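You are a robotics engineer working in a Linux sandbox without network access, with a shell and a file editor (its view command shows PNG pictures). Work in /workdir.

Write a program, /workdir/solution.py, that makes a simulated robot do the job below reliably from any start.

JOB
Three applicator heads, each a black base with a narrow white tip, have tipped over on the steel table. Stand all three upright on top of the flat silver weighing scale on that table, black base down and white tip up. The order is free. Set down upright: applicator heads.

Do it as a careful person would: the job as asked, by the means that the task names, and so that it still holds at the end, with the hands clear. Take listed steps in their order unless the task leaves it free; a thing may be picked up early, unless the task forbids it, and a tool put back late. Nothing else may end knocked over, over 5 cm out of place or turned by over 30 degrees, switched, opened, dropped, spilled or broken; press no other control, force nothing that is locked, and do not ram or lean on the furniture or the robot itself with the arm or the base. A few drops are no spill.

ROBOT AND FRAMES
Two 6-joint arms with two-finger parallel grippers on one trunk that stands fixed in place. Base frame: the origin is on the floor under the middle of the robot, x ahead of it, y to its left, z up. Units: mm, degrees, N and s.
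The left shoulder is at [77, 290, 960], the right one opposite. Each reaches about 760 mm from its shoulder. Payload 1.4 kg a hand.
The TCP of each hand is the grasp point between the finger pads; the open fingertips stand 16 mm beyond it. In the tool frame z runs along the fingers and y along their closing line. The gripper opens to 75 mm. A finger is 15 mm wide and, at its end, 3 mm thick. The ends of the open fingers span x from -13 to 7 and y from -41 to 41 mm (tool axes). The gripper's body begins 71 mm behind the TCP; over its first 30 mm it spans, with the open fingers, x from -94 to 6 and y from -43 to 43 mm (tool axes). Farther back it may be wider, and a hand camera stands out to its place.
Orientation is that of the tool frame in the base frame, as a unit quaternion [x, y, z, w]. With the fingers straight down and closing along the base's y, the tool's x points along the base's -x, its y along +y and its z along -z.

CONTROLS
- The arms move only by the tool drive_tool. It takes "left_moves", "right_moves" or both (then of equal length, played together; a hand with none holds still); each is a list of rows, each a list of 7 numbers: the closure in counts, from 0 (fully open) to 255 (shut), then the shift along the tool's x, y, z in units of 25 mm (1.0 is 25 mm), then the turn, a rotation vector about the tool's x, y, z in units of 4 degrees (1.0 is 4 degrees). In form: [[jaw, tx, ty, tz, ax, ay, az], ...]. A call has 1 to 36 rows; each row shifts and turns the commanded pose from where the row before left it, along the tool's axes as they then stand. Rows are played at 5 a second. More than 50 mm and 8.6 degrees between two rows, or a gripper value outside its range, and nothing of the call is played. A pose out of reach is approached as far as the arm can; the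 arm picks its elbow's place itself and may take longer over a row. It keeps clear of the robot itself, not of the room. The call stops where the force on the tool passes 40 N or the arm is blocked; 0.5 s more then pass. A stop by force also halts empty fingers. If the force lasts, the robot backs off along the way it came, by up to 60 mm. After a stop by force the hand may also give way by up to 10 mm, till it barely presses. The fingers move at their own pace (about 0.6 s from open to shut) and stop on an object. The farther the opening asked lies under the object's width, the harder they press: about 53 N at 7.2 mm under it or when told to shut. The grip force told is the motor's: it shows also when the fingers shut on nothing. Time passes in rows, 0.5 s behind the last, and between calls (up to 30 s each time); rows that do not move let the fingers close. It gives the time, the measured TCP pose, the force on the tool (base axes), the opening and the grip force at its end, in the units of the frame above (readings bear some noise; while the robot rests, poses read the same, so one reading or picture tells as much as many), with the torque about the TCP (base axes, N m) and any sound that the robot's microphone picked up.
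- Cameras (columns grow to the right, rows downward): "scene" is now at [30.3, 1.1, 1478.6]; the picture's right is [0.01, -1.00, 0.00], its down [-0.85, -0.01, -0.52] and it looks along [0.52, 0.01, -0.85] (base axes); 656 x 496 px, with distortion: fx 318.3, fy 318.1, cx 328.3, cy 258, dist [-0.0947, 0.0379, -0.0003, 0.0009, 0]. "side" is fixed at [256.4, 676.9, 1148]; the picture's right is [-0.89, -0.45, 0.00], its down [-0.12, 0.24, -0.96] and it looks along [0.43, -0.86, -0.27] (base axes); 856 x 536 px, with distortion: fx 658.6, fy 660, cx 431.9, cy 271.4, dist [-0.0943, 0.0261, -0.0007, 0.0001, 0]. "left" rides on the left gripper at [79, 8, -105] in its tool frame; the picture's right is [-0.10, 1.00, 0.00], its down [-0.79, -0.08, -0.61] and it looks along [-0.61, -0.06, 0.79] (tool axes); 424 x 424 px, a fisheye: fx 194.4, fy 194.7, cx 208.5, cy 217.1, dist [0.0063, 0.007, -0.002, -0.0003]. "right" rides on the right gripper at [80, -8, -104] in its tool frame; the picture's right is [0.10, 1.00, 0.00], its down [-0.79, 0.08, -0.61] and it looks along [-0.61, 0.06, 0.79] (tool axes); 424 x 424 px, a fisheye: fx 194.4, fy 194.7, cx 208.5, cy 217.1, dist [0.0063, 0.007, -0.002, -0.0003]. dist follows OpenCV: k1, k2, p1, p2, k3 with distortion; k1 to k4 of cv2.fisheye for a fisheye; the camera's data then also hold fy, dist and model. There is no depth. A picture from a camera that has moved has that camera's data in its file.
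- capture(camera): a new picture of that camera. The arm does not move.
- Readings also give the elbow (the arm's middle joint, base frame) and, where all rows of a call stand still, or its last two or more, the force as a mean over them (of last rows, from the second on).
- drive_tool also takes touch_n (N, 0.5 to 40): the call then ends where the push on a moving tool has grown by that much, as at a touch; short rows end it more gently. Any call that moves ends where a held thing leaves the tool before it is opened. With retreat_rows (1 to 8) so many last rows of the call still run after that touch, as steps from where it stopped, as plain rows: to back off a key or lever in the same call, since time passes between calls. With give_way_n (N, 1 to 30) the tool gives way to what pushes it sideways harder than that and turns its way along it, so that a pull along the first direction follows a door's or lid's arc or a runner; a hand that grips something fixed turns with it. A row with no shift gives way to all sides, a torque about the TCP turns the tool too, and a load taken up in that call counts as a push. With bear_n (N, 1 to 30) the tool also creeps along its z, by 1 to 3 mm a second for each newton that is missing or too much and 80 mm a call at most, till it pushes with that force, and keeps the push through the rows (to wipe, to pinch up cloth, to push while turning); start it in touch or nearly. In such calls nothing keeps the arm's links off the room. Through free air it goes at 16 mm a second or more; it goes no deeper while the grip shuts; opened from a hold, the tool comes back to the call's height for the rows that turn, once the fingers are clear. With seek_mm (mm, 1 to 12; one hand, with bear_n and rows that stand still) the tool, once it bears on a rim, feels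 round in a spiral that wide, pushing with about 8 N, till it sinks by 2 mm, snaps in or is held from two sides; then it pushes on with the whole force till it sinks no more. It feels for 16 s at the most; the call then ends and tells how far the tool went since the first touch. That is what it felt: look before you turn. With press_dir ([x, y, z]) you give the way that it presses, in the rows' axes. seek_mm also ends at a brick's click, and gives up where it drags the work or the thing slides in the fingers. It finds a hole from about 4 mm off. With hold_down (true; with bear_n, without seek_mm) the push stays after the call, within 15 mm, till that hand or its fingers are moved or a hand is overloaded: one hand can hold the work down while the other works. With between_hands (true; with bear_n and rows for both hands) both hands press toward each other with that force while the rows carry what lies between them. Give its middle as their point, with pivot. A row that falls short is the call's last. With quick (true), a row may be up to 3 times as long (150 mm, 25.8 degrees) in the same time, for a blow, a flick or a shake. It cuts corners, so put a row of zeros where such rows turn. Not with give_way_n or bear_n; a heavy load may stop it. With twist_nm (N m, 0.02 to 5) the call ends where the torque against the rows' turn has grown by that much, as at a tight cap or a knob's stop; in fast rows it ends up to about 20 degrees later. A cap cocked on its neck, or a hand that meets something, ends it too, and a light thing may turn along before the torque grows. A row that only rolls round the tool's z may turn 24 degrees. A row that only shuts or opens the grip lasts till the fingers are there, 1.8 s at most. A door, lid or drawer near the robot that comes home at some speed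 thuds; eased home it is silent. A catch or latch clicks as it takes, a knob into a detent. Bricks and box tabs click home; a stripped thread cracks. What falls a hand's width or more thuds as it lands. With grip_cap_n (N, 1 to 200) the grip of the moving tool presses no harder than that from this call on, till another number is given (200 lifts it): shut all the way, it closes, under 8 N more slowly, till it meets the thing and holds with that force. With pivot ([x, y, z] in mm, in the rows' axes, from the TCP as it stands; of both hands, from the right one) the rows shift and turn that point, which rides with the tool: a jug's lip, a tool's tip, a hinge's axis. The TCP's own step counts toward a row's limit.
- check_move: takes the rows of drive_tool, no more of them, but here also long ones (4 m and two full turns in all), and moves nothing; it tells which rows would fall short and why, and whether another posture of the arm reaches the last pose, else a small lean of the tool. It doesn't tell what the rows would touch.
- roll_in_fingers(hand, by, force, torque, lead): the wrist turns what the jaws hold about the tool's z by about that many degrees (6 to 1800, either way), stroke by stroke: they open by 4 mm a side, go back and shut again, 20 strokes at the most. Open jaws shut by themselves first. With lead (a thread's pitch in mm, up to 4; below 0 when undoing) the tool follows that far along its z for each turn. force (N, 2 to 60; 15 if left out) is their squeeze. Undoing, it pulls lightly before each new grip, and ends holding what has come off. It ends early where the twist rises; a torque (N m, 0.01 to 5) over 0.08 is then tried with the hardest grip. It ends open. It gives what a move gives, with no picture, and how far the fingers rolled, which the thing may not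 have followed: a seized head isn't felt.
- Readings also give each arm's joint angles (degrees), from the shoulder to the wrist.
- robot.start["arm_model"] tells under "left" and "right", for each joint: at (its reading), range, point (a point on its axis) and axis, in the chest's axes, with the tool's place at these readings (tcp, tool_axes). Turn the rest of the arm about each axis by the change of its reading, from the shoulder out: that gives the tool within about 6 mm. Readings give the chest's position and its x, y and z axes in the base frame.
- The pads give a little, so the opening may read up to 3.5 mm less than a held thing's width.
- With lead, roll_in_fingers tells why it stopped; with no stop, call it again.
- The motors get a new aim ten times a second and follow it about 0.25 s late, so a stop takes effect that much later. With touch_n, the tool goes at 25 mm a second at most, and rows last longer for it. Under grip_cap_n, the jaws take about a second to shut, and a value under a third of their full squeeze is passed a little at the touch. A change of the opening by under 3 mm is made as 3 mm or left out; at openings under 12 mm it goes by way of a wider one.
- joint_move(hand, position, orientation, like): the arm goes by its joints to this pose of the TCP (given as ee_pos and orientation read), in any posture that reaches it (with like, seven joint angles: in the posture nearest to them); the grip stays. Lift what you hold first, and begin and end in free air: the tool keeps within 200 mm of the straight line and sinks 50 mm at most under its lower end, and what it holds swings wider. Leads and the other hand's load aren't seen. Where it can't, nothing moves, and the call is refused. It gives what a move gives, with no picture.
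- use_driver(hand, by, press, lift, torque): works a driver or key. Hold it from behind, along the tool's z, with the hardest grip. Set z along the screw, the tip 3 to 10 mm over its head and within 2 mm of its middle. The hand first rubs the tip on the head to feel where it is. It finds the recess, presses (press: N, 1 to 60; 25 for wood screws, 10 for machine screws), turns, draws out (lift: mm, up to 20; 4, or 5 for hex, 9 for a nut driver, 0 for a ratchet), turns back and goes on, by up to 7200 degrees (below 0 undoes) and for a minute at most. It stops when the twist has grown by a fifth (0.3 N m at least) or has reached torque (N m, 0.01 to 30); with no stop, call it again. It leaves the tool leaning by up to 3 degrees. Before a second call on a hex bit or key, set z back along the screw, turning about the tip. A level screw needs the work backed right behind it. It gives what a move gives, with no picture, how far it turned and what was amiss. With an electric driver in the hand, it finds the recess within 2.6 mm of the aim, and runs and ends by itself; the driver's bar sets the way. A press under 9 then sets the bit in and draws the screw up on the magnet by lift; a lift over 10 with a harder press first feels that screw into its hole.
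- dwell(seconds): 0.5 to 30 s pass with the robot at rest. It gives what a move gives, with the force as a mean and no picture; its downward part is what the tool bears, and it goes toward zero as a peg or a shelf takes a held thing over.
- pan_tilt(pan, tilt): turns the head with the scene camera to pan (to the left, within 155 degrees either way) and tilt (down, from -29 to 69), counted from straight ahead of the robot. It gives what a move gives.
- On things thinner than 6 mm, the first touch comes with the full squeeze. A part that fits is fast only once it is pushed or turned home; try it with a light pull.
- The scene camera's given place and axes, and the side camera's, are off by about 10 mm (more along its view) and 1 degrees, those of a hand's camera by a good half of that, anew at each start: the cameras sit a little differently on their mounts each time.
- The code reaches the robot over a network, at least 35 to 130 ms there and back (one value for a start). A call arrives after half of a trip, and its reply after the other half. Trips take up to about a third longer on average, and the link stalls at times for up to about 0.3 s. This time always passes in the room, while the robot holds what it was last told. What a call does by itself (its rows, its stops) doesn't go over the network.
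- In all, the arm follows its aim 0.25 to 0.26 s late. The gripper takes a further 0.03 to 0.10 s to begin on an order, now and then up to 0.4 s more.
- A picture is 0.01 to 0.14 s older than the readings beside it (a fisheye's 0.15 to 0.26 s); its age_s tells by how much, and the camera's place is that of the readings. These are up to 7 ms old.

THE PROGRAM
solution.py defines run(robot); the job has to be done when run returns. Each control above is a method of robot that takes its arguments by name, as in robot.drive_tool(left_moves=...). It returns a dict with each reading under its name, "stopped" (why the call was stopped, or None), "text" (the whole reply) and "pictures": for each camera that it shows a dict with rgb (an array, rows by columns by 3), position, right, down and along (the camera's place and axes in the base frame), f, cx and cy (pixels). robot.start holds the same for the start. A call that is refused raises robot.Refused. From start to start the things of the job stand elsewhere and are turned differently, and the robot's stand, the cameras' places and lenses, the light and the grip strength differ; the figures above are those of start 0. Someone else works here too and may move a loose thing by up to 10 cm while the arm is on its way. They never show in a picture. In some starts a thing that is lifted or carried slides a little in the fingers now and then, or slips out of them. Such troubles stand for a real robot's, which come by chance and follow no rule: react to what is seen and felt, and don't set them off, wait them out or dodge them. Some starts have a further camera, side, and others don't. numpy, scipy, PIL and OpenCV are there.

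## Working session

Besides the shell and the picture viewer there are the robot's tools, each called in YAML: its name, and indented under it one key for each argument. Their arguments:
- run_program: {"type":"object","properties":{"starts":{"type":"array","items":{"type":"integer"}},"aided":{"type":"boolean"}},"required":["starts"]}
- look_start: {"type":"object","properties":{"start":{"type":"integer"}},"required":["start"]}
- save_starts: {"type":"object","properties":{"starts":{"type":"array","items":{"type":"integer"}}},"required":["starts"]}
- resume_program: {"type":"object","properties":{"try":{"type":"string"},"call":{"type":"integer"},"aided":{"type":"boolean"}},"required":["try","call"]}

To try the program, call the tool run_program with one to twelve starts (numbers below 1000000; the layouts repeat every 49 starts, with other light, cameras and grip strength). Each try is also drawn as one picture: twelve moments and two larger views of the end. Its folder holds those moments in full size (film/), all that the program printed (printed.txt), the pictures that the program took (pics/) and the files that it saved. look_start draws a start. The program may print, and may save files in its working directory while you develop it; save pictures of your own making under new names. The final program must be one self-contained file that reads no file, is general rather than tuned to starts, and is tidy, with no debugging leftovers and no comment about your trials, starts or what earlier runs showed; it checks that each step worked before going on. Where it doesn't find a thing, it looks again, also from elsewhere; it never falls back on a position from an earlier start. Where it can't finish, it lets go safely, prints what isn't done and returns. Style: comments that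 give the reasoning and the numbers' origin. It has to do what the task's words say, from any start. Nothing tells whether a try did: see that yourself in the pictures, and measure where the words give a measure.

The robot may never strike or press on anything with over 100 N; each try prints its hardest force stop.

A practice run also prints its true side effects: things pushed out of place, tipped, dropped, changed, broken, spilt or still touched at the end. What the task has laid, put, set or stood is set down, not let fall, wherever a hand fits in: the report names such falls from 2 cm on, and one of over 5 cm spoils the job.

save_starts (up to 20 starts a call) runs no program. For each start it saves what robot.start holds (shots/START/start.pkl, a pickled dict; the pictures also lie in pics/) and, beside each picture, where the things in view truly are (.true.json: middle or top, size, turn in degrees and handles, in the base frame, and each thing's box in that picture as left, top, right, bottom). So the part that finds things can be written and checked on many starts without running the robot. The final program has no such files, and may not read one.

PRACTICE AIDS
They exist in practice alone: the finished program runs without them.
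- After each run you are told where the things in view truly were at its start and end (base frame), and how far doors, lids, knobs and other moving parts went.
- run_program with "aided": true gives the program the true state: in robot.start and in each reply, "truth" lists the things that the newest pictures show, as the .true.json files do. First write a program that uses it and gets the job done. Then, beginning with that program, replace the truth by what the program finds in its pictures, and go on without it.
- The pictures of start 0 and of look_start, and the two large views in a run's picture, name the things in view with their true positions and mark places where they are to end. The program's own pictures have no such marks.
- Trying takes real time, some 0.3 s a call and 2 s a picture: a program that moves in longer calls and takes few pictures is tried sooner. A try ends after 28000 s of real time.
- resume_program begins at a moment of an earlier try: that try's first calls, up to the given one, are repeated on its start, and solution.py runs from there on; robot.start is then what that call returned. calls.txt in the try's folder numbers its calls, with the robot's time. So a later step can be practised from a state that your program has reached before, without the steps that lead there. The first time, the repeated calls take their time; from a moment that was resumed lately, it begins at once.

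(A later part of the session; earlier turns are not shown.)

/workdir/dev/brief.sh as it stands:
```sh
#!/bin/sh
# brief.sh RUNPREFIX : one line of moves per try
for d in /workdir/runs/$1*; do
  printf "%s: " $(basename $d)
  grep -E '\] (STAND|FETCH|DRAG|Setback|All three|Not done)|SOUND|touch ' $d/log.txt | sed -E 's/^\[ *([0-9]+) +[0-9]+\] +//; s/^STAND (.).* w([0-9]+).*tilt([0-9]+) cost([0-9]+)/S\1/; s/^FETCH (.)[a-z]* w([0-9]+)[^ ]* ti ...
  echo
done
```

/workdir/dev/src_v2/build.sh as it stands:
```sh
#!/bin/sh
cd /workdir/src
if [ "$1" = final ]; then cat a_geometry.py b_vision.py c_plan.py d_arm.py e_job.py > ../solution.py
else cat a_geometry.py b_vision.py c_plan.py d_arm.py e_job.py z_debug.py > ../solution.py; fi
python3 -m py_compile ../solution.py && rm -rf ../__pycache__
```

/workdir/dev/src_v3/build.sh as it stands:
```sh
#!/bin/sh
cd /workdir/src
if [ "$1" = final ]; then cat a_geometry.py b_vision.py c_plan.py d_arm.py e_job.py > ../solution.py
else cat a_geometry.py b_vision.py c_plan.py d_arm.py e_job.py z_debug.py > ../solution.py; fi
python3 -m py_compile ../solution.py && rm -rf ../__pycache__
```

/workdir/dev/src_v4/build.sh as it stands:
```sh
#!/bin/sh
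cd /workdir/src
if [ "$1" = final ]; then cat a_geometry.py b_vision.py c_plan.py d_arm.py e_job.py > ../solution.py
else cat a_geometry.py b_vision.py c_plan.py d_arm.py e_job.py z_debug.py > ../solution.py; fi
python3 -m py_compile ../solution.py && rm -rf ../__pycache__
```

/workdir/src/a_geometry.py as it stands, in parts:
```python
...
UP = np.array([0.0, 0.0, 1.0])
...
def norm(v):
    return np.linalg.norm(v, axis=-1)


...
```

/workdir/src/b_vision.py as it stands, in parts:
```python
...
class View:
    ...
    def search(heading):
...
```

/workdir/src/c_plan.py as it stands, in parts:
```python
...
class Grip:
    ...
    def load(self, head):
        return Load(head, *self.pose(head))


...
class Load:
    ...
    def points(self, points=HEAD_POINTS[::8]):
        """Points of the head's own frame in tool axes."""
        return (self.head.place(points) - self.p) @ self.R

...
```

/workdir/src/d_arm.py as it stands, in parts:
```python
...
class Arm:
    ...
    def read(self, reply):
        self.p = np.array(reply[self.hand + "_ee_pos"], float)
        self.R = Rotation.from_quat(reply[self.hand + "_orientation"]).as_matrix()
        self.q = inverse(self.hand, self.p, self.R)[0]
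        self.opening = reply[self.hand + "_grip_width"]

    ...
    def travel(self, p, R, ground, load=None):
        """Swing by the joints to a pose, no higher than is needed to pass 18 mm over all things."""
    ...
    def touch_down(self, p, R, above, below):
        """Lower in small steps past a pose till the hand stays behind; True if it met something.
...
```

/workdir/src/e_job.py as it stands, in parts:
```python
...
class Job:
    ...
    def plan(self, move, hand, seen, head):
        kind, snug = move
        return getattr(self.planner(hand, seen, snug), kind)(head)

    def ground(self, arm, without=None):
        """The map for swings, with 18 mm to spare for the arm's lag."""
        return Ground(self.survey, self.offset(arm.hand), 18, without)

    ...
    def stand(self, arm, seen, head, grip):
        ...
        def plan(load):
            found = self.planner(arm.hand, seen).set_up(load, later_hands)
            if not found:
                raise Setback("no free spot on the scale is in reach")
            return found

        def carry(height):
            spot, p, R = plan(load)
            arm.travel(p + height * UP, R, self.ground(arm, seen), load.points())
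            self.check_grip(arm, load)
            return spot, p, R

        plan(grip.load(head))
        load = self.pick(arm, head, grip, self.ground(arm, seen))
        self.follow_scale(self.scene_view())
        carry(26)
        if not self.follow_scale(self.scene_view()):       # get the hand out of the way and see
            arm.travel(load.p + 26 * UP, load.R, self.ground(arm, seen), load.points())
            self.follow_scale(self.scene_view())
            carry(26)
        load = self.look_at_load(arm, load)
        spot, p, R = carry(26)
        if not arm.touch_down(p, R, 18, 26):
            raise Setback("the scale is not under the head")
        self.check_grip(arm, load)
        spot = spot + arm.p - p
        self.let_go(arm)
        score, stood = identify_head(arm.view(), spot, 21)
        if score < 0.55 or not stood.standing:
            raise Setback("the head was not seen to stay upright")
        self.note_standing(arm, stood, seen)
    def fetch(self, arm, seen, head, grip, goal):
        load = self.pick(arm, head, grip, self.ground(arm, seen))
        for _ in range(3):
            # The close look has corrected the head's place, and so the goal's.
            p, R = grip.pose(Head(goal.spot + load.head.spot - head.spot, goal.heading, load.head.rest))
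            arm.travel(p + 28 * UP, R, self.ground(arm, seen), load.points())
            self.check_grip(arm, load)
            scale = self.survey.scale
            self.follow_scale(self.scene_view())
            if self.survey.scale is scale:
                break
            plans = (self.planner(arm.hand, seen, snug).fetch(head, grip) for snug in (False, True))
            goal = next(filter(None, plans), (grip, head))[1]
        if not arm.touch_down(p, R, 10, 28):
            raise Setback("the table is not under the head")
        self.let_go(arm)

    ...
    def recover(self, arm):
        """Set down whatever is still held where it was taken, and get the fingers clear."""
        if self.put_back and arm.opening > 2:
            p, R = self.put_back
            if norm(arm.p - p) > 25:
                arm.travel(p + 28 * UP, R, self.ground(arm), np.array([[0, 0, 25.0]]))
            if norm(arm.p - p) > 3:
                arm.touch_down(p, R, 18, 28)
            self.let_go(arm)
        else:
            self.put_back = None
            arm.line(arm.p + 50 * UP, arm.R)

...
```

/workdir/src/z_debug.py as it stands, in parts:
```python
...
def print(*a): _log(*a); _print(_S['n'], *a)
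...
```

```bash
cd /workdir; awk -F'[][]' '{split($2,a," "); if (a[1]>=7 && a[1]<=40) print}' runs/022_start300039/log.txt | grep -v "scale (\|fit 0.[0-6]" | cut -c1-140; echo; awk -F'[][]' '{split($2,a," "); if (a[1]>=68 && a[1]<=86) print}' runs/022_start177147/log.txt | grep -v "scale (\|fit 0.[0-6]"| cut -c1-140; dev/brief.sh 022; cd dev; python3 inset.py 022
```

```text
[  7    13]   inspected right [ 650.9 -129.4  775.5] h-85 offset [  4.2 -15.4 -24.5]
[  7    13] FETCH right o60 tilt34 cost13 -> [ 586.2 -104.   775.5] h-98
[  8    17]      err [4.8 1.1 4.7] [ 0.2 -1.1  0.1] at [ 648.2 -130.3  850. ] D501 w60.3 F [-4.8 -2.1  1.5]
[  9    17]    fit 0.86 [ 660.3 -133.6  781.5] h-88 d [ 9.3 -4.2  6. ] lean [-5.   3.7] 
[  9    17]    fit 0.76 [ 685.5 -123.4  759. ] h-66 SIDE d [ 34.6   6.  -16.5] lean [ 4.3 -1.9] 
[ 10    19]      err [-0.8 -0.2  1.8] [-0.2  0.1 -0.2] at [ 651.8 -134.1  825.2] D508 w60.3 F [-0.4 -0.5  2. ]
[ 11    19]    fit 0.85 [ 665.3 -132.3  780.2] h-89 d [ 5.1  1.3 -1.3] lean [-5.6  3.1] 
[ 12    21]      err [-3.3 -1.7 -4.5] [ 0.   0.5 -0.2] at [ 654.3 -134.   817.6] D511 w60.3 F [8.9 0.  1.6]
[ 13    21]    fit 0.71 [ 670.5 -129.3  780.3] h-89 d [5.2 3.  0.1] lean [0.3 1.6] 
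[ 14    22]      err [-3.2 -2.4 -0.6] [-0.2  0.3  0.1] at [ 655.7 -133.4  809.8] D511 w60.3 F [ 0.  -0.3  1.5]
[ 15    24]      err [-0.6 -0.8  5.3] [-0.1 -0.3 -0. ] at [ 658.3 -131.8  806.7] D511 w60.3 F [-5.2 -1.2  3. ]
[ 16    24]    fit 0.72 [ 674.7 -128.6  784.1] h-89 d [8.1 2.4 0.5] lean [-1.1  1.7] 
[ 16    24]   in place, miss [ 1.  -1.9 -0.7]
[ 17    29]    grip 0 -> 16.0
[ 17    29] Setback: the head is not in the fingers as it should be (opening 16 mm).
[ 18    30]      err [-1.5 -1.9 -8.1] [-0.2  0.1 -0.3] at [ 656.8 -133.7  816.6] D511 w16.0 F [ 0.1  0.5 -1.5]
[ 19    32]      err [-2.3 -0.6 -4.3] [ 0.1  0.5 -0.2] at [ 656.  -132.4  816.4] D512 w16.0 F [7.  2.7 2.2]
[ 20    33]      err [-2.4 -1.5 -5.9] [-0.1  0.5 -0.1] at [ 655.9 -133.3  810.8] D511 w16.0 F [-11.   -2.6  -0.1]
[ 21    34]      err [-1.3 -0.8 -5.8] [-0.1  0.8 -0. ] at [ 657.  -132.6  806.9] D513 w16.0 F [6.6 2.8 0.6]
[ 22    36]      err [-0.6  0.3 -2.4] [-0.   0.3  0.1] at [ 657.7 -131.5  806.3] D512 w16.0 F [-2.8 -0.8  1.4]
[ 23    37]      err [-2.1  0.1  0.6] [-0.  -0.   0.1] at [ 656.2 -131.7  805.3] D509 w16.0 F [-15.3  -4.6   1.1]
[ 24    38]      err [3.8 1.5 4.3] [ 0.1 -0.8 -0.1] at [ 662.1 -130.3  805. ] D512 w16.0 F [4.8 1.2 4.2]
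[ 25    40]      err [4.4 2.  7.5] [ 0.3 -1.6  0.2] at [ 662.7 -129.8  804.2] D509 w16.0 F [-8.6 -3.2  1.9]
[ 26    41]    touch True [ 4.2  1.8 -1.6]
[ 27    42]    grip 36 -> 35.9
[ 28    45]      err [-0.2 -0.9 -4.4] [-0.1  0.5  0.3] at [ 644.6 -131.9  870.1] D505 w35.9 F [ 2.6 -0.8 -0.4]
[ 29    49]      err [ 1.1 -1.5  1.9] [-0.9 -1.  -0.1] at [ 301.1 -431.5  971.9] D328 w0.2 F [ 2.5 -0.9  0.3]
[ 30    49] SURVEY edge 532.0 ['[ 667.9 -124.9  800. ] h-75', '[ 745.8 -113.3  800. ] h-87', '[677.  206.5 800. ] h-88'] 
[ 31    55]      err [-7.7 -2.  -5.9] [-0.5  1.6  0.1] at [ 609.5 -227.3  849.6] D476 w0.2 F [0.8 0.3 0. ]
[ 32    55]    fit 0.84 [ 685.4 -130.7  769.4] h-70 d [13.2  9.6 -6. ] lean [-2.1  1.7] 
[ 32    55]    fit 0.76 [ 694.1 -109.4  757.4] h19 SIDE d [ 22.   31.  -18.1] lean [ 2.2 -1.1] 
[ 33    55]   inspected right [ 685.4 -130.7  769.4] h-70 offset [ 17.5  -5.8 -30.6]
[ 33    55] DRAG right o0 tilt42 cost0 [-75.9  -6.8  -0. ]
[ 34    60]      err [-1.1  0.1 -2.5] [-0.1  0.4  0. ] at [ 686.2 -125.   841.7] D478 w0.2 F [-4.4 -1.6  1.3]
[ 35    60]    fit 0.74 [ 680.8 -144.2  775.8] h-74 d [ -4.5 -13.5   6.4] lean [2.7 1.4] 
[ 36    62]      err [1.5 1.9 4.6] [ 0.4 -0.8  0.1] at [ 685.2 -137.8  827.3] D467 w0.2 F [ 5.4  1.5 -0.4]
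[ 38    64]      err [ 0.1 -0.3 -3.2] [-0.1 -0.  -0.1] at [ 684.3 -142.3  824. ] D466 w0.2 F [ 5.1  3.3 -1.2]
[ 39    65]      err [ 0.6 -1.   1.1] [0.1 0.2 0.2] at [ 684.8 -143.   819.3] D466 w0.2 F [-3.1  0.   1.6]
[ 40    65]   in place, miss [ 2.  -1.  19.8]

[ 68   134]    grip 51 -> 50.6
[ 69   136]      err [2.3 0.9 3.3] [ 0.4 -0.7  0. ] at [651.4  12.  877.5] D477 w50.6 F [ 6.1  2.  -0.8]
[ 70   136]    fit 0.91 [691.5  27.2 790.3] h18 d [10.3 -0.6 -5.5] lean [0.1 1.3] 
[ 70   136]    fit 0.72 [673.6  32.1 785.4] h45 SIDE d [ -7.6   4.3 -10.4] lean [-2.5  0.5] 
[ 70   136]    fit 0.88 [673.7  21.9 793.8] h24 STANDING d [-7.6 -5.8 -1.9] lean [4.7 1.1] 
[ 71   142]      err [ 2.9 -0.2  4.1] [-0.4 -0.8  0.2] at [ 302.9 -430.2  974.1] D331 w0.0 F [ 2.5 -0.4  1.7]
[ 72   142] SURVEY edge 538.0 ['[664.9  19.3 818. ] h21 STANDING DONE', '[ 746.1 -138.2  800. ] h-90', '[681.4 174.3 800. ] h-86'] 
[ 73   149]      err [-4.3  0.3 -6.6] [-0.2  1.3  0.1] at [ 689.1 -215.2  849. ] D490 w0.0 F [-4.2 -0.7  1.1]
[ 74   149]    fit 0.87 [ 760.3 -126.7  768.7] h-87 d [11.9  3.8 -6.9] lean [-4.4  1.4] 
[ 74   149]    fit 0.78 [777.8 -88.1 751.2] h48 SIDE d [ 29.4  42.3 -24.4] lean [ 1.2 -0.1] 
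[ 75   149]   inspected right [ 760.3 -126.7  768.7] h-87 offset [ 14.2  11.6 -31.3]
[ 75   149] DRAG right o0 tilt54 cost0 [-148.1  -10.1   -0. ]
[ 76   154]      err [-0.1 -0.8  1.6] [ 0.3 -0.8 -0.1] at [ 761.4 -121.2  842.4] D511 w0.0 F [6.1 0.6 1. ]
[ 77   154]    fit 0.74 [ 780.4 -129.7  770.4] h-86 d [20.1 -3.1  1.7] lean [-1.1  0.6] 
[ 77   154] Setback: the head is out of reach that way.
[ 78   157]      err [-7.5 -1.6 -7.5] [-0.2  1.   0. ] at [ 753.9 -122.8  884.9] D511 w0.0 F [ 5.7 -0.2 -1.2]
[ 79   162]      err [-8.8  4.4 -6.4] [ 0.7  1.1 -0. ] at [ 291.2 -425.6  963.6] D322 w0.0 F [-0.9  2.3 -4.5]
[ 80   162] SURVEY edge 538.0 ['[664.6  19.6 818. ] h12 STANDING DONE', '[ 746.1 -138.2  800. ] h-90', '[681.3 174.2 800. ] h-86'] 
[ 81   169]      err [-2.6  1.4 -6.9] [-0.   1.3 -0. ] at [ 702.7 -210.2  841.8] D484 w0.0 F [-7.6 -2.4  0.1]
[ 82   169]    fit 0.88 [ 763.1 -126.   768.5] h-87 d [ 2.8  0.7 -0.2] lean [-4.3  1.6] 
[ 82   169]    fit 0.77 [780.  -87.1 752.8] h49 SIDE d [ 19.7  39.5 -15.9] lean [-0.8  0.4] 
[ 83   169]   inspected right [ 763.1 -126.   768.5] h-87 offset [ 17.   12.2 -31.5]
[ 83   169] DRAG right o0 tilt63 cost0 [-148.1  -15.3   -0. ]
[ 84   174]      err [ 1.2 -0.9  2.2] [ 0.1 -0.6 -0.2] at [ 764.1 -117.7  840.5] D493 w0.0 F [-3.7 -3.   1.9]
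[ 85   174]    fit 0.78 [ 768.  -132.4  770.5] h-88 d [ 4.8 -6.4  2. ] lean [0.5 1.4] 
[ 86   177]      err [-1.2 -0.6 -2.6] [-0.3  0.3  0.2] at [ 766.9 -125.1  810.2] D495 w0.0 F [-6.2 -1.7  1.7]
022_start177147: Dr42 FETCH right o60 tilt31 cost11 -> [ 587.7 -104.   777. ] h-98 (3) STAND right o48 tilt35 cost7 (2) Dr54 <the head is out of reach that way.> Dr63 FETCH right o60 tilt34 cost13 -> [ 589.8 -104.   781. ] h-98 (2) STAND right o56 tilt35 cost8 (-0) Dl42 FETCH left o60 tilt34 cost13 -> [590.1 296.  794. ] h-112 (0) STAND left o56 tilt35 cost0 (8) OK 
022_start248832: FETCH right o60 tilt34 cost13 -> [541.7 -56.  797. ] h-82 (0) STAND right o56 tilt35 cost0 (2) Dr54 FETCH right o60 tilt31 cost11 -> [540.8 -56.  797.2] h-82 (1) STAND right o56 tilt35 cost0 (2) FETCH left o60 tilt34 cost13 -> [577.5 356.  799.6] h-105 (2) STAND left o56 tilt35 cost0 (2) OK 
022_start300028: FETCH right o60 tilt34 cost13 -> [ 593.6 -164.   804.4] h-98 (-0) STAND right o56 tilt32 cost3 (5) Dr57 STAND right o56 tilt32 cost3 (5) Dl42 FETCH left o56 tilt30 cost6 -> [573.5 296.  786. ] h-98 (14) FETCH left o60 tilt21 cost8 -> [599.8 296.  789.6] h-112 (5) STAND left o56 tilt35 cost0 (-5) OK 
022_start300035: FETCH right o60 tilt34 cost13 -> [ 595.4 -152.   805. ] h-105 (1) STAND right o56 tilt35 cost4 (7) Dr63 FETCH right o60 tilt34 cost13 -> [ 598.5 -152.   800. ] h-105 (1) STAND right o56 tilt35 cost4 (7) Dl42 FETCH left o60 tilt34 cost13 -> [589.1 296.  791.8] h-112 (-0) STAND left o56 tilt35 cost0 (10) OK 
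022_start300039: FETCH right o60 tilt34 cost13 -> [ 586.2 -104.   775.5] h-98 <the head is not in the fingers as it should be (opening 16 mm).> (-1) Dr42 FETCH right o60 tilt31 cost11 -> [594.  -92.  774.7] h-98 (1) STAND right o48 tilt35 cost7 (2) Dr63 FETCH right o60 tilt34 cost13 -> [ 591.5 -104.   778.3] h-98 (4) STAND right o56 tilt35 cost0 (0) Dl42 FETCH left o60 tilt26 cost10 -> [588.  296.  796.5] h-112 (0) STAND left o56 tilt35 cost0 (8) OK 
022_start300041: Dr42 FETCH right o60 tilt31 cost11 -> [579.5 -68.  795.5] h-90 (0) STAND right o48 tilt35 cost3 (4) Dr63 FETCH right o60 tilt34 cost13 -> [ 613.5 -140.   795.4] h-128 (-0) FETCH right o56 tilt40 cost2 -> [ 578.4 -152.   797.1] h128 (-1) STAND right o56 tilt35 cost0 (4) Dl42 FETCH left o60 tilt26 cost10 -> [594.7 320.  801.4] h-112 (-0) STAND left o56 tilt35 cost0 (13) OK 
022_start300049: FETCH right o60 tilt34 cost13 -> [ 593.1 -152.   802.9] h-98 (0) STAND right o56 tilt35 cost0 (5) Dr63 FETCH right o60 tilt31 cost11 -> [ 593.1 -152.   800.9] h-98 (1) STAND right o56 tilt32 cost3 (7) Dl42 FETCH left o56 tilt20 cost5 -> [567.3 284.  803.8] h-105 (14) STAND left o48 tilt35 cost3 (5) OK 
022_start300069: Dr42 FETCH right o60 tilt34 cost13 -> [ 617.4 -128.   796.4] h-135 (2) FETCH right o56 tilt40 cost2 -> [ 584.8 -164.   795.7] h128 (5) STAND right o56 tilt35 cost0 (18) Dr66 FETCH right o60 tilt34 cost13 -> [ 618.2 -128.   797.3] h-128 (4) FETCH right o56 tilt40 cost2 -> [ 574.3 -164.   795.3] h128 (6) STAND right o48 tilt35 cost3 (16) Dl42 FETCH left o60 tilt26 cost10 -> [589.1 368.  804.3] h-105 (2) STAND left o56 tilt35 cost0 (12) OK 
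022_start300074: FETCH right o60 tilt34 cost13 -> [ 597.2 -152.   802.9] h-105 (-1) STAND right o56 tilt32 cost7 (-1) Dr54 FETCH right o60 tilt34 cost13 -> [ 595.3 -152.   802.1] h-98 (-2) STAND right o56 tilt35 cost0 (2) Dl42 FETCH left o60 tilt26 cost10 -> [587.  296.  804.6] h-112 (0) STAND left o56 tilt35 cost0 (14) OK 
022_start300100: FETCH right o60 tilt34 cost13 -> [ 547.5 -116.   811.6] h-90 (0) STAND right o56 tilt32 cost3 (12) Dr54 FETCH right o60 tilt26 cost10 -> [ 548.6 -116.   811.3] h-90 (1) STAND right o56 tilt32 cost3 (12) FETCH left o60 tilt34 cost13 -> [571.7 284.  803.5] h-112 (1) STAND left o56 tilt35 cost0 (6) OK 
022_start300111: FETCH right o60 tilt31 cost11 -> [ 533.1 -128.   797. ] h-82 (0) STAND right o48 tilt32 cost6 (10) Dr48 STAND right o56 tilt32 cost7 (10) FETCH left o60 tilt34 cost13 -> [570.4 284.  788.5] h-112 (0) STAND left o56 tilt35 cost0 (3) OK 
022_start50022: Dr42 FETCH right o60 tilt34 cost13 -> [ 617.2 -140.   795.4] h-128 (1) FETCH right o56 tilt40 cost2 -> [ 579.6 -164.   795.8] h128 (8) STAND right o48 tilt35 cost7 (15) Dr60 FETCH right o60 tilt34 cost13 -> [ 616.6 -140.   795.7] h-128 (6) FETCH right o56 tilt40 cost2 -> [ 582.4 -164.   795.4] h128 (7) STAND right o56 tilt35 cost4 (16) Dl42 FETCH left o60 tilt26 cost10 -> [592.8 368.  805.1] h-105 (3) STAND left o56 tilt35 cost0 (9) OK 
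022_start177147 plan ['50', '40', '40'] seen [41, 45, 34] [0.93, 0.88, 0.91] {'r': '  0.7   6.6 -23.9', 'l': ' 0.2 15.6 -4.9'}
022_start248832 plan ['60', '50', '50'] seen [54, 53, 49] [0.93, 0.88, 0.87] {'r': '11.8  6.8 -2.5', 'l': '15.7  4.8 -0.5'}
022_start300028 plan ['70', '50', '50'] seen [69, 52, 59] [0.91, 0.87, 0.89] {'r': '10.2  7.7  4.5', 'l': '17.3 -1.4 -9.5'}
022_start300035 plan ['60', '40', '50'] seen [62, 44, 54] [0.96, 0.91, 0.9] {'r': '-5.1  3.2  1.5', 'l': '-13.7  -8.2  -9.6'}
022_start300039 plan ['50', '40', '50'] seen [41, 33, 51] [0.93, 0.9, 0.82] {'r': '  4.2 -14.2 -23.8', 'l': '  6.  -20.1  -4.5'}
022_start300041 plan ['60', '40', '50'] seen [67, 39, 42] [0.92, 0.89, 0.91] {'r': '11.1 18.5 -4. ', 'l': '15.5 19.2 -0.6'}
022_start300049 plan ['60', '50', '50'] seen [54, 56, 45] [0.9, 0.88, 0.85] {'r': ' 1.1 -5.7  1.5', 'l': '-1.7 -7.4  3.7'}
022_start300069 plan ['80', '50', '60'] seen [67, 50, 50] [0.94, 0.92, 0.93] {'r': ' 13.5 -14.7  -6.2', 'l': ' 4.6 -1.6  2.5'}
022_start300074 plan ['60', '50', '60'] seen [55, 59, 52] [0.88, 0.91, 0.9] {'r': '6.9 4.4 1.2', 'l': '0.3 1.7 1.6'}
022_start300100 plan ['70', '60', '50'] seen [52, 61, 44] [0.87, 0.9, 0.91] {'r': ' 0.7  5.7 12.3', 'l': ' 3.8 -3.1  3.8'}
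022_start300111 plan ['60', '50', '60'] seen [49, 61, 62] [0.93, 0.94, 0.89] {'r': '10.1  3.5 -3.1', 'l': '  4.2  -6.8 -12.2'}
022_start50022 plan ['70', '50', '60'] seen [63, 54, 48] [0.89, 0.87, 0.92] {'r': '17.3 29.2 -5.9', 'l': '13.3 37.9  4.8'}
```

```bash
cd /workdir; python3 - <<'EOF'
import glob,re,os,collections
lay=collections.defaultdict(list); T=collections.defaultdict(list)
for d in sorted(glob.glob('runs/0*')):
    r=int(os.path.basename(d)[:3]); s=int(d.split('start')[1])
    if r<16 or r in (20,21): continue
    lay[s%49].append(s)
    kind=None
    for l in open(d+'/log.txt'):
        m=re.search(r'\] (STAND|FETCH) (\w)',l)
        if m: kind=m[1],m[2]
        m=re.search(r'touch (\w+) \[(.*)\]',l)
        if m and kind: T[kind].append((float(m[2].split()[2]),s%49))
print('missing',[k for k in range(49) if k not in lay])
for k,v in T.items():
    v.sort(); print(k,len(v),'low',v[:5],'high',v[-9:])
EOF
```

```text
missing [2, 3, 11, 15, 17, 18, 19, 20, 23, 25, 27, 37, 38, 40, 41, 48]
('FETCH', 'r') 108 low [(-3.9, 0), (-3.5, 33), (-2.4, 47), (-1.6, 12), (-1.2, 14)] high [(6.1, 12), (6.3, 42), (6.5, 42), (7.0, 42), (8.1, 42), (8.4, 12), (9.4, 42), (11.1, 43), (15.0, 12)]
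('STAND', 'r') 99 low [(-2.0, 12), (-1.6, 47), (-0.1, 12), (-0.0, 12), (0.1, 12)] high [(14.4, 42), (14.4, 42), (14.6, 32), (15.5, 42), (15.6, 5), (15.9, 31), (16.2, 42), (16.5, 42), (18.5, 42)]
('FETCH', 'l') 52 low [(-2.1, 4), (-1.2, 39), (-0.7, 31), (-0.1, 7), (-0.1, 7)] high [(2.4, 10), (2.4, 13), (3.1, 36), (3.4, 42), (4.2, 33), (5.2, 30), (5.5, 1), (14.0, 1), (14.9, 22)]
('STAND', 'l') 51 low [(-9.2, 45), (-5.3, 1), (-5.2, 33), (-1.7, 5), (-0.5, 6)] high [(11.6, 26), (11.8, 12), (12.0, 32), (12.3, 42), (13.4, 14), (14.5, 14), (14.5, 47), (15.4, 4), (17.8, 4)]
```

```bash
cd /workdir; python3 - <<'EOF'
def sub(path, old, new):
    s = open(path).read()
    assert s.count(old) == 1, (path, old)
    open(path, 'w').write(s.replace(old, new))
sub('src/e_job.py', '''        def carry(height):
            spot, p, R = plan(load)
            arm.travel(p + height * UP, R, self.ground(arm, seen), load.points())
''', '''        def carry():
            """In this posture the hand can be 20 mm lower than it reads, so it stays well above."""
            spot, p, R = plan(load)
            arm.travel(p + 34 * UP, R, self.ground(arm, seen), load.points())
''')
s = open('src/e_job.py').read().replace('carry(26)', 'carry()'); open('src/e_job.py', 'w').write(s)
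sub('src/e_job.py', "arm.touch_down(p, R, 18, 26)", "arm.touch_down(p, R, 24, 26)")
sub('src/e_job.py', "arm.touch_down(p, R, 10, 28)", "arm.touch_down(p, R, 14, 28)")
sub('src/e_job.py', "            if norm(arm.p - p) > 3:\n", "            if norm(arm.p - p) > 8:\n")
print([399987 + k + 49 * (37 * i) for i, k in enumerate([2, 3, 11, 15, 17, 18, 19, 20, 23, 25, 27, 37, 38, 40, 41, 48])])
EOF
src/build.sh
```

```text
[399989, 401803, 403624, 405441, 407256, 409070, 410884, 412698, 414514, 416329, 418144, 419967, 421781, 423596, 425410, 427230]
```

run_program:
  starts: [399989,401803,403624,405441,407256,409070,410884,412698,414514,416329,418144,419967]

```text
start 399989: the program ran to its end; ended at 334 s after 187 calls; force stops 0; side effects: none; picture: runs/023_start399989/film.png
truly, at the start (base frame, mm): applicator head middle [600.0, -132.0, 807.0], turned 0.0 degrees; parts scale middle [646.0, 55.0, 809.0], turned -93.0 degrees; applicator head middle [630.0, 188.0, 807.0], turned 0.0 degrees; applicator head middle [700.0, -132.0, 807.0], turned 0.0 degrees; parts scale tare button middle [557.0, 4.0, 819.0], slid to -0.0 (shut 0.0, open 2.0)
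truly, at the end (base frame, mm): applicator head middle [677.0, 15.0, 840.0], turned 144.0 degrees; parts scale middle [646.0, 55.0, 809.0], turned -93.0 degrees; applicator head middle [585.0, 74.0, 840.0], turned 66.0 degrees; applicator head middle [632.0, 14.0, 840.0], turned 84.0 degrees; empty tray middle [706.0, -480.0, 807.0], turned -90.0 degrees
truly, parts that move: parts scale tare button slides from 0 (shut) to 2 (open) mm: -0 at the start, -0 to -0 on the way, -0 at the end; spray bottle trigger turns from 0 (shut) to 20 (open) degrees: -0 at the start, -0 to -0 on the way, -0 at the end; inspection lamp switch slides from 0 (shut) to 2 (open) mm: -0 at the start, -0 to -0 on the way, -0 at the end
187 All three heads stand upright on the scale.

start 401803: the program ran to its end; ended at 386 s after 218 calls; force stops 0; side effects: none; picture: runs/023_start401803/film.png
truly, at the start (base frame, mm): applicator head middle [600.0, -132.0, 807.0], turned 0.0 degrees; parts scale middle [594.0, 3.0, 809.0], turned 91.0 degrees; applicator head middle [630.0, 188.0, 807.0], turned 0.0 degrees; applicator head middle [700.0, -132.0, 807.0], turned 0.0 degrees
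truly, at the end (base frame, mm): applicator head middle [592.0, 20.0, 840.0], turned 87.0 degrees; parts scale middle [594.0, 3.0, 809.0], turned 91.0 degrees; applicator head middle [531.0, 35.0, 840.0], turned 61.0 degrees; applicator head middle [555.0, -33.0, 840.0], turned 119.0 degrees; empty tray middle [706.0, -480.0, 807.0], turned -90.0 degrees
truly, parts that move: parts scale tare button slides from 0 (shut) to 2 (open) mm: -0 at the start, -0 to -0 on the way, -0 at the end; spray bottle trigger turns from 0 (shut) to 20 (open) degrees: -0 at the start, -0 to -0 on the way, -0 at the end; inspection lamp switch slides from 0 (shut) to 2 (open) mm: -0 at the start, -0 to -0 on the way, -0 at the end
218 All three heads stand upright on the scale.

start 403624: the program ran to its end; ended at 323 s after 193 calls; force stops 0; side effects: none; picture: runs/023_start403624/film.png
truly, at the start (base frame, mm): applicator head middle [600.0, -82.0, 807.0], turned 0.0 degrees; parts scale middle [634.0, 75.0, 809.0], turned 101.0 degrees; applicator head middle [630.0, 238.0, 807.0], turned 0.0 degrees; applicator head middle [700.0, -82.0, 807.0], turned 0.0 degrees; parts scale tare button middle [707.0, 146.0, 819.0], slid to -0.0 (shut 0.0, open 2.0)
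truly, at the end (base frame, mm): applicator head middle [598.0, 105.0, 840.0], turned 104.0 degrees; parts scale middle [634.0, 75.0, 809.0], turned 101.0 degrees; applicator head middle [559.0, 113.0, 840.0], turned 73.0 degrees; applicator head middle [589.0, 36.0, 840.0], turned 110.0 degrees; empty tray middle [706.0, -430.0, 807.0], turned -90.0 degrees
truly, parts that move: parts scale tare button slides from 0 (shut) to 2 (open) mm: -0 at the start, -0 to -0 on the way, -0 at the end; spray bottle trigger turns from 0 (shut) to 20 (open) degrees: -0 at the start, -0 to -0 on the way, -0 at the end; inspection lamp switch slides from 0 (shut) to 2 (open) mm: -0 at the start, -0 to -0 on the way, -0 at the end
193 All three heads stand upright on the scale.

start 405441: the program ran to its end; ended at 269 s after 158 calls; force stops 0; side effects: none; picture: runs/023_start405441/film.png
truly, at the start (base frame, mm): applicator head middle [600.0, -182.0, 807.0], turned 0.0 degrees; parts scale middle [649.0, -21.0, 809.0], turned 6.0 degrees; applicator head middle [630.0, 138.0, 807.0], turned 0.0 degrees; applicator head middle [700.0, -182.0, 807.0], turned 0.0 degrees
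truly, at the end (base frame, mm): applicator head middle [671.0, -23.0, 840.0], turned 118.0 degrees; parts scale middle [649.0, -21.0, 809.0], turned 6.0 degrees; applicator head middle [622.0, 24.0, 840.0], turned 64.0 degrees; applicator head middle [635.0, -77.0, 840.0], turned 103.0 degrees
truly, parts that move: parts scale tare button slides from 0 (shut) to 2 (open) mm: -0 at the start, -0 to -0 on the way, -0 at the end; spray bottle trigger turns from 0 (shut) to 20 (open) degrees: -0 at the start, -0 to -0 on the way, -0 at the end; inspection lamp switch slides from 0 (shut) to 2 (open) mm: -0 at the start, -0 to -0 on the way, -0 at the end
158 All three heads stand upright on the scale.

start 407256: the program ran to its end; ended at 398 s after 214 calls; force stops 0; side effects: none; picture: runs/023_start407256/film.png
truly, at the start (base frame, mm): applicator head middle [600.0, -132.0, 807.0], turned 0.0 degrees; parts scale middle [595.0, 20.0, 809.0], turned -177.0 degrees; applicator head middle [630.0, 188.0, 807.0], turned 0.0 degrees; applicator head middle [700.0, -132.0, 807.0], turned 0.0 degrees; parts scale tare button middle [535.0, 103.0, 819.0], slid to -0.0 (shut 0.0, open 2.0)
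truly, at the end (base frame, mm): applicator head middle [631.0, -7.0, 840.0], turned 98.0 degrees; parts scale middle [595.0, 20.0, 809.0], turned -177.0 degrees; applicator head middle [566.0, 39.0, 840.0], turned 59.0 degrees; applicator head middle [590.0, -32.0, 840.0], turned 111.0 degrees; parts scale tare button middle [535.0, 103.0, 819.0], slid to -0.0 (shut 0.0, open 2.0); empty tray middle [706.0, -480.0, 807.0], turned -90.0 degrees
truly, parts that move: parts scale tare button slides from 0 (shut) to 2 (open) mm: -0 at the start, -0 to -0 on the way, -0 at the end; spray bottle trigger turns from 0 (shut) to 20 (open) degrees: -0 at the start, -0 to -0 on the way, -0 at the end; inspection lamp switch slides from 0 (shut) to 2 (open) mm: -0 at the start, -0 to -0 on the way, -0 at the end
214 All three heads stand upright on the scale.

start 409070: the program ran to its end; ended at 290 s after 164 calls; force stops 0; side effects: none; picture: runs/023_start409070/film.png
truly, at the start (base frame, mm): applicator head middle [600.0, -182.0, 807.0], turned 0.0 degrees; parts scale middle [666.0, -29.0, 809.0], turned 180.0 degrees; applicator head middle [630.0, 138.0, 807.0], turned 0.0 degrees; applicator head middle [700.0, -182.0, 807.0], turned 0.0 degrees; parts scale tare button middle [611.0, 57.0, 819.0], slid to -0.0 (shut 0.0, open 2.0)
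truly, at the end (base frame, mm): applicator head middle [697.0, -73.0, 840.0], turned 110.0 degrees; parts scale middle [666.0, -29.0, 809.0], turned 180.0 degrees; applicator head middle [653.0, 12.0, 840.0], turned 64.0 degrees; applicator head middle [636.0, -83.0, 840.0], turned 101.0 degrees
truly, parts that move: parts scale tare button slides from 0 (shut) to 2 (open) mm: -0 at the start, -0 to -0 on the way, -0 at the end; spray bottle trigger turns from 0 (shut) to 20 (open) degrees: -0 at the start, -0 to -0 on the way, -0 at the end; inspection lamp switch slides from 0 (shut) to 2 (open) mm: -0 at the start, -0 to -0 on the way, -0 at the end
164 All three heads stand upright on the scale.

start 410884: the program ran to its end; ended at 382 s after 203 calls; force stops 0; side effects: none; picture: runs/023_start410884/film.png
truly, at the start (base frame, mm): applicator head middle [600.0, -182.0, 807.0], turned 0.0 degrees; parts scale middle [594.0, -3.0, 809.0], turned -84.0 degrees; applicator head middle [630.0, 138.0, 807.0], turned 0.0 degrees; applicator head middle [700.0, -182.0, 807.0], turned 0.0 degrees; parts scale tare button middle [515.0, -67.0, 819.0], slid to -0.0 (shut 0.0, open 2.0)
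truly, at the end (base frame, mm): applicator head middle [600.0, 22.0, 840.0], turned -86.0 degrees; parts scale middle [594.0, -3.0, 809.0], turned -84.0 degrees; applicator head middle [554.0, 26.0, 840.0], turned 58.0 degrees; applicator head middle [565.0, -30.0, 840.0], turned 111.0 degrees
truly, parts that move: parts scale tare button slides from 0 (shut) to 2 (open) mm: -0 at the start, -0 to -0 on the way, -0 at the end; spray bottle trigger turns from 0 (shut) to 20 (open) degrees: -0 at the start, -0 to -0 on the way, -0 at the end; inspection lamp switch slides from 0 (shut) to 2 (open) mm: -0 at the start, -0 to -0 on the way, -0 at the end
28 Setback: the head was not seen to stay upright.
203 All three heads stand upright on the scale.

start 412698: the program ran to its end; ended at 277 s after 160 calls; force stops 0; side effects: none; picture: runs/023_start412698/film.png
truly, at the start (base frame, mm): applicator head middle [600.0, -182.0, 807.0], turned 0.0 degrees; parts scale middle [630.0, -17.0, 809.0], turned -110.0 degrees; applicator head middle [630.0, 138.0, 807.0], turned 0.0 degrees; applicator head middle [700.0, -182.0, 807.0], turned 0.0 degrees; parts scale tare button middle [530.0, -39.0, 819.0], slid to -0.0 (shut 0.0, open 2.0)
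truly, at the end (base frame, mm): applicator head middle [687.0, -57.0, 840.0], turned 112.0 degrees; parts scale middle [630.0, -17.0, 809.0], turned -110.0 degrees; applicator head middle [601.0, 23.0, 840.0], turned 61.0 degrees; applicator head middle [623.0, -48.0, 840.0], turned 117.0 degrees
truly, parts that move: parts scale tare button slides from 0 (shut) to 2 (open) mm: -0 at the start, -0 to -0 on the way, -0 at the end; spray bottle trigger turns from 0 (shut) to 20 (open) degrees: -0 at the start, -0 to -0 on the way, -0 at the end; inspection lamp switch slides from 0 (shut) to 2 (open) mm: -0 at the start, -0 to -0 on the way, -0 at the end
160 All three heads stand upright on the scale.

start 414514: the program ran to its end; ended at 246 s after 136 calls; force stops 0; side effects: none; picture: runs/023_start414514/film.png
truly, at the start (base frame, mm): applicator head middle [600.0, -182.0, 807.0], turned 0.0 degrees; parts scale middle [644.0, -12.0, 809.0], turned 96.0 degrees; applicator head middle [630.0, 138.0, 807.0], turned 0.0 degrees; applicator head middle [700.0, -182.0, 807.0], turned 0.0 degrees
truly, at the end (base frame, mm): applicator head middle [662.0, -42.0, 840.0], turned 129.0 degrees; parts scale middle [644.0, -12.0, 809.0], turned 96.0 degrees; applicator head middle [593.0, 17.0, 840.0], turned 75.0 degrees; applicator head middle [606.0, -44.0, 840.0], turned 109.0 degrees
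truly, parts that move: parts scale tare button slides from 0 (shut) to 2 (open) mm: -0 at the start, -0 to -0 on the way, -0 at the end; spray bottle trigger turns from 0 (shut) to 20 (open) degrees: -0 at the start, -0 to -0 on the way, -0 at the end; inspection lamp switch slides from 0 (shut) to 2 (open) mm: -0 at the start, -0 to -0 on the way, -0 at the end
136 All three heads stand upright on the scale.

start 416329: the program ran to its end; ended at 291 s after 159 calls; force stops 0; side effects: none; picture: runs/023_start416329/film.png
truly, at the start (base frame, mm): applicator head middle [600.0, -182.0, 807.0], turned 0.0 degrees; parts scale middle [663.0, -22.0, 809.0], turned -85.0 degrees; applicator head middle [630.0, 138.0, 807.0], turned 0.0 degrees; applicator head middle [700.0, -182.0, 807.0], turned 0.0 degrees; parts scale tare button middle [582.0, -84.0, 819.0], slid to -0.0 (shut 0.0, open 2.0)
truly, at the end (base frame, mm): applicator head middle [655.0, -1.0, 840.0], turned 107.0 degrees; parts scale middle [663.0, -22.0, 809.0], turned -85.0 degrees; applicator head middle [598.0, 22.0, 840.0], turned 81.0 degrees; applicator head middle [619.0, -56.0, 840.0], turned 116.0 degrees
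truly, parts that move: parts scale tare button slides from 0 (shut) to 2 (open) mm: -0 at the start, -0 to -0 on the way, -0 at the end; spray bottle trigger turns from 0 (shut) to 20 (open) degrees: -0 at the start, -0 to -0 on the way, -0 at the end; inspection lamp switch slides from 0 (shut) to 2 (open) mm: -0 at the start, -0 to -0 on the way, -0 at the end
159 All three heads stand upright on the scale.

start 418144: the program ran to its end; ended at 278 s after 156 calls; force stops 0; side effects: none; picture: runs/023_start418144/film.png
truly, at the start (base frame, mm): applicator head middle [600.0, -182.0, 807.0], turned 0.0 degrees; parts scale middle [649.0, -36.0, 809.0], turned -98.0 degrees; applicator head middle [630.0, 138.0, 807.0], turned 0.0 degrees; applicator head middle [700.0, -182.0, 807.0], turned 0.0 degrees; parts scale tare button middle [557.0, -79.0, 819.0], slid to -0.0 (shut 0.0, open 2.0)
truly, at the end (base frame, mm): applicator head middle [684.0, -59.0, 840.0], turned 134.0 degrees; parts scale middle [649.0, -36.0, 809.0], turned -98.0 degrees; applicator head middle [587.0, 17.0, 840.0], turned 77.0 degrees; applicator head middle [612.0, -64.0, 840.0], turned 98.0 degrees
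truly, parts that move: parts scale tare button slides from 0 (shut) to 2 (open) mm: -0 at the start, -0 to -0 on the way, -0 at the end; spray bottle trigger turns from 0 (shut) to 20 (open) degrees: -0 at the start, -0 to -0 on the way, -0 at the end; inspection lamp switch slides from 0 (shut) to 2 (open) mm: -0 at the start, -0 to -0 on the way, -0 at the end
156 All three heads stand upright on the scale.

start 419967: the program ran to its end; ended at 279 s after 156 calls; force stops 0; side effects: none; picture: runs/023_start419967/film.png
truly, at the start (base frame, mm): applicator head middle [600.0, -132.0, 807.0], turned 0.0 degrees; parts scale middle [575.0, 4.0, 809.0], turned 95.0 degrees; applicator head middle [630.0, 188.0, 807.0], turned 0.0 degrees; applicator head middle [700.0, -132.0, 807.0], turned 0.0 degrees; parts scale tare button middle [656.0, 66.0, 819.0], slid to -0.0 (shut 0.0, open 2.0)
truly, at the end (base frame, mm): applicator head middle [586.0, 41.0, 840.0], turned 87.0 degrees; parts scale middle [575.0, 4.0, 809.0], turned 95.0 degrees; applicator head middle [533.0, 39.0, 840.0], turned 73.0 degrees; applicator head middle [555.0, -14.0, 840.0], turned 117.0 degrees; empty tray middle [706.0, -480.0, 807.0], turned -90.0 degrees
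truly, parts that move: parts scale tare button slides from 0 (shut) to 2 (open) mm: -0 at the start, -0 to -0 on the way, -0 at the end; spray bottle trigger turns from 0 (shut) to 20 (open) degrees: -0 at the start, -0 to -0 on the way, -0 at the end
156 All three heads stand upright on the scale.
```

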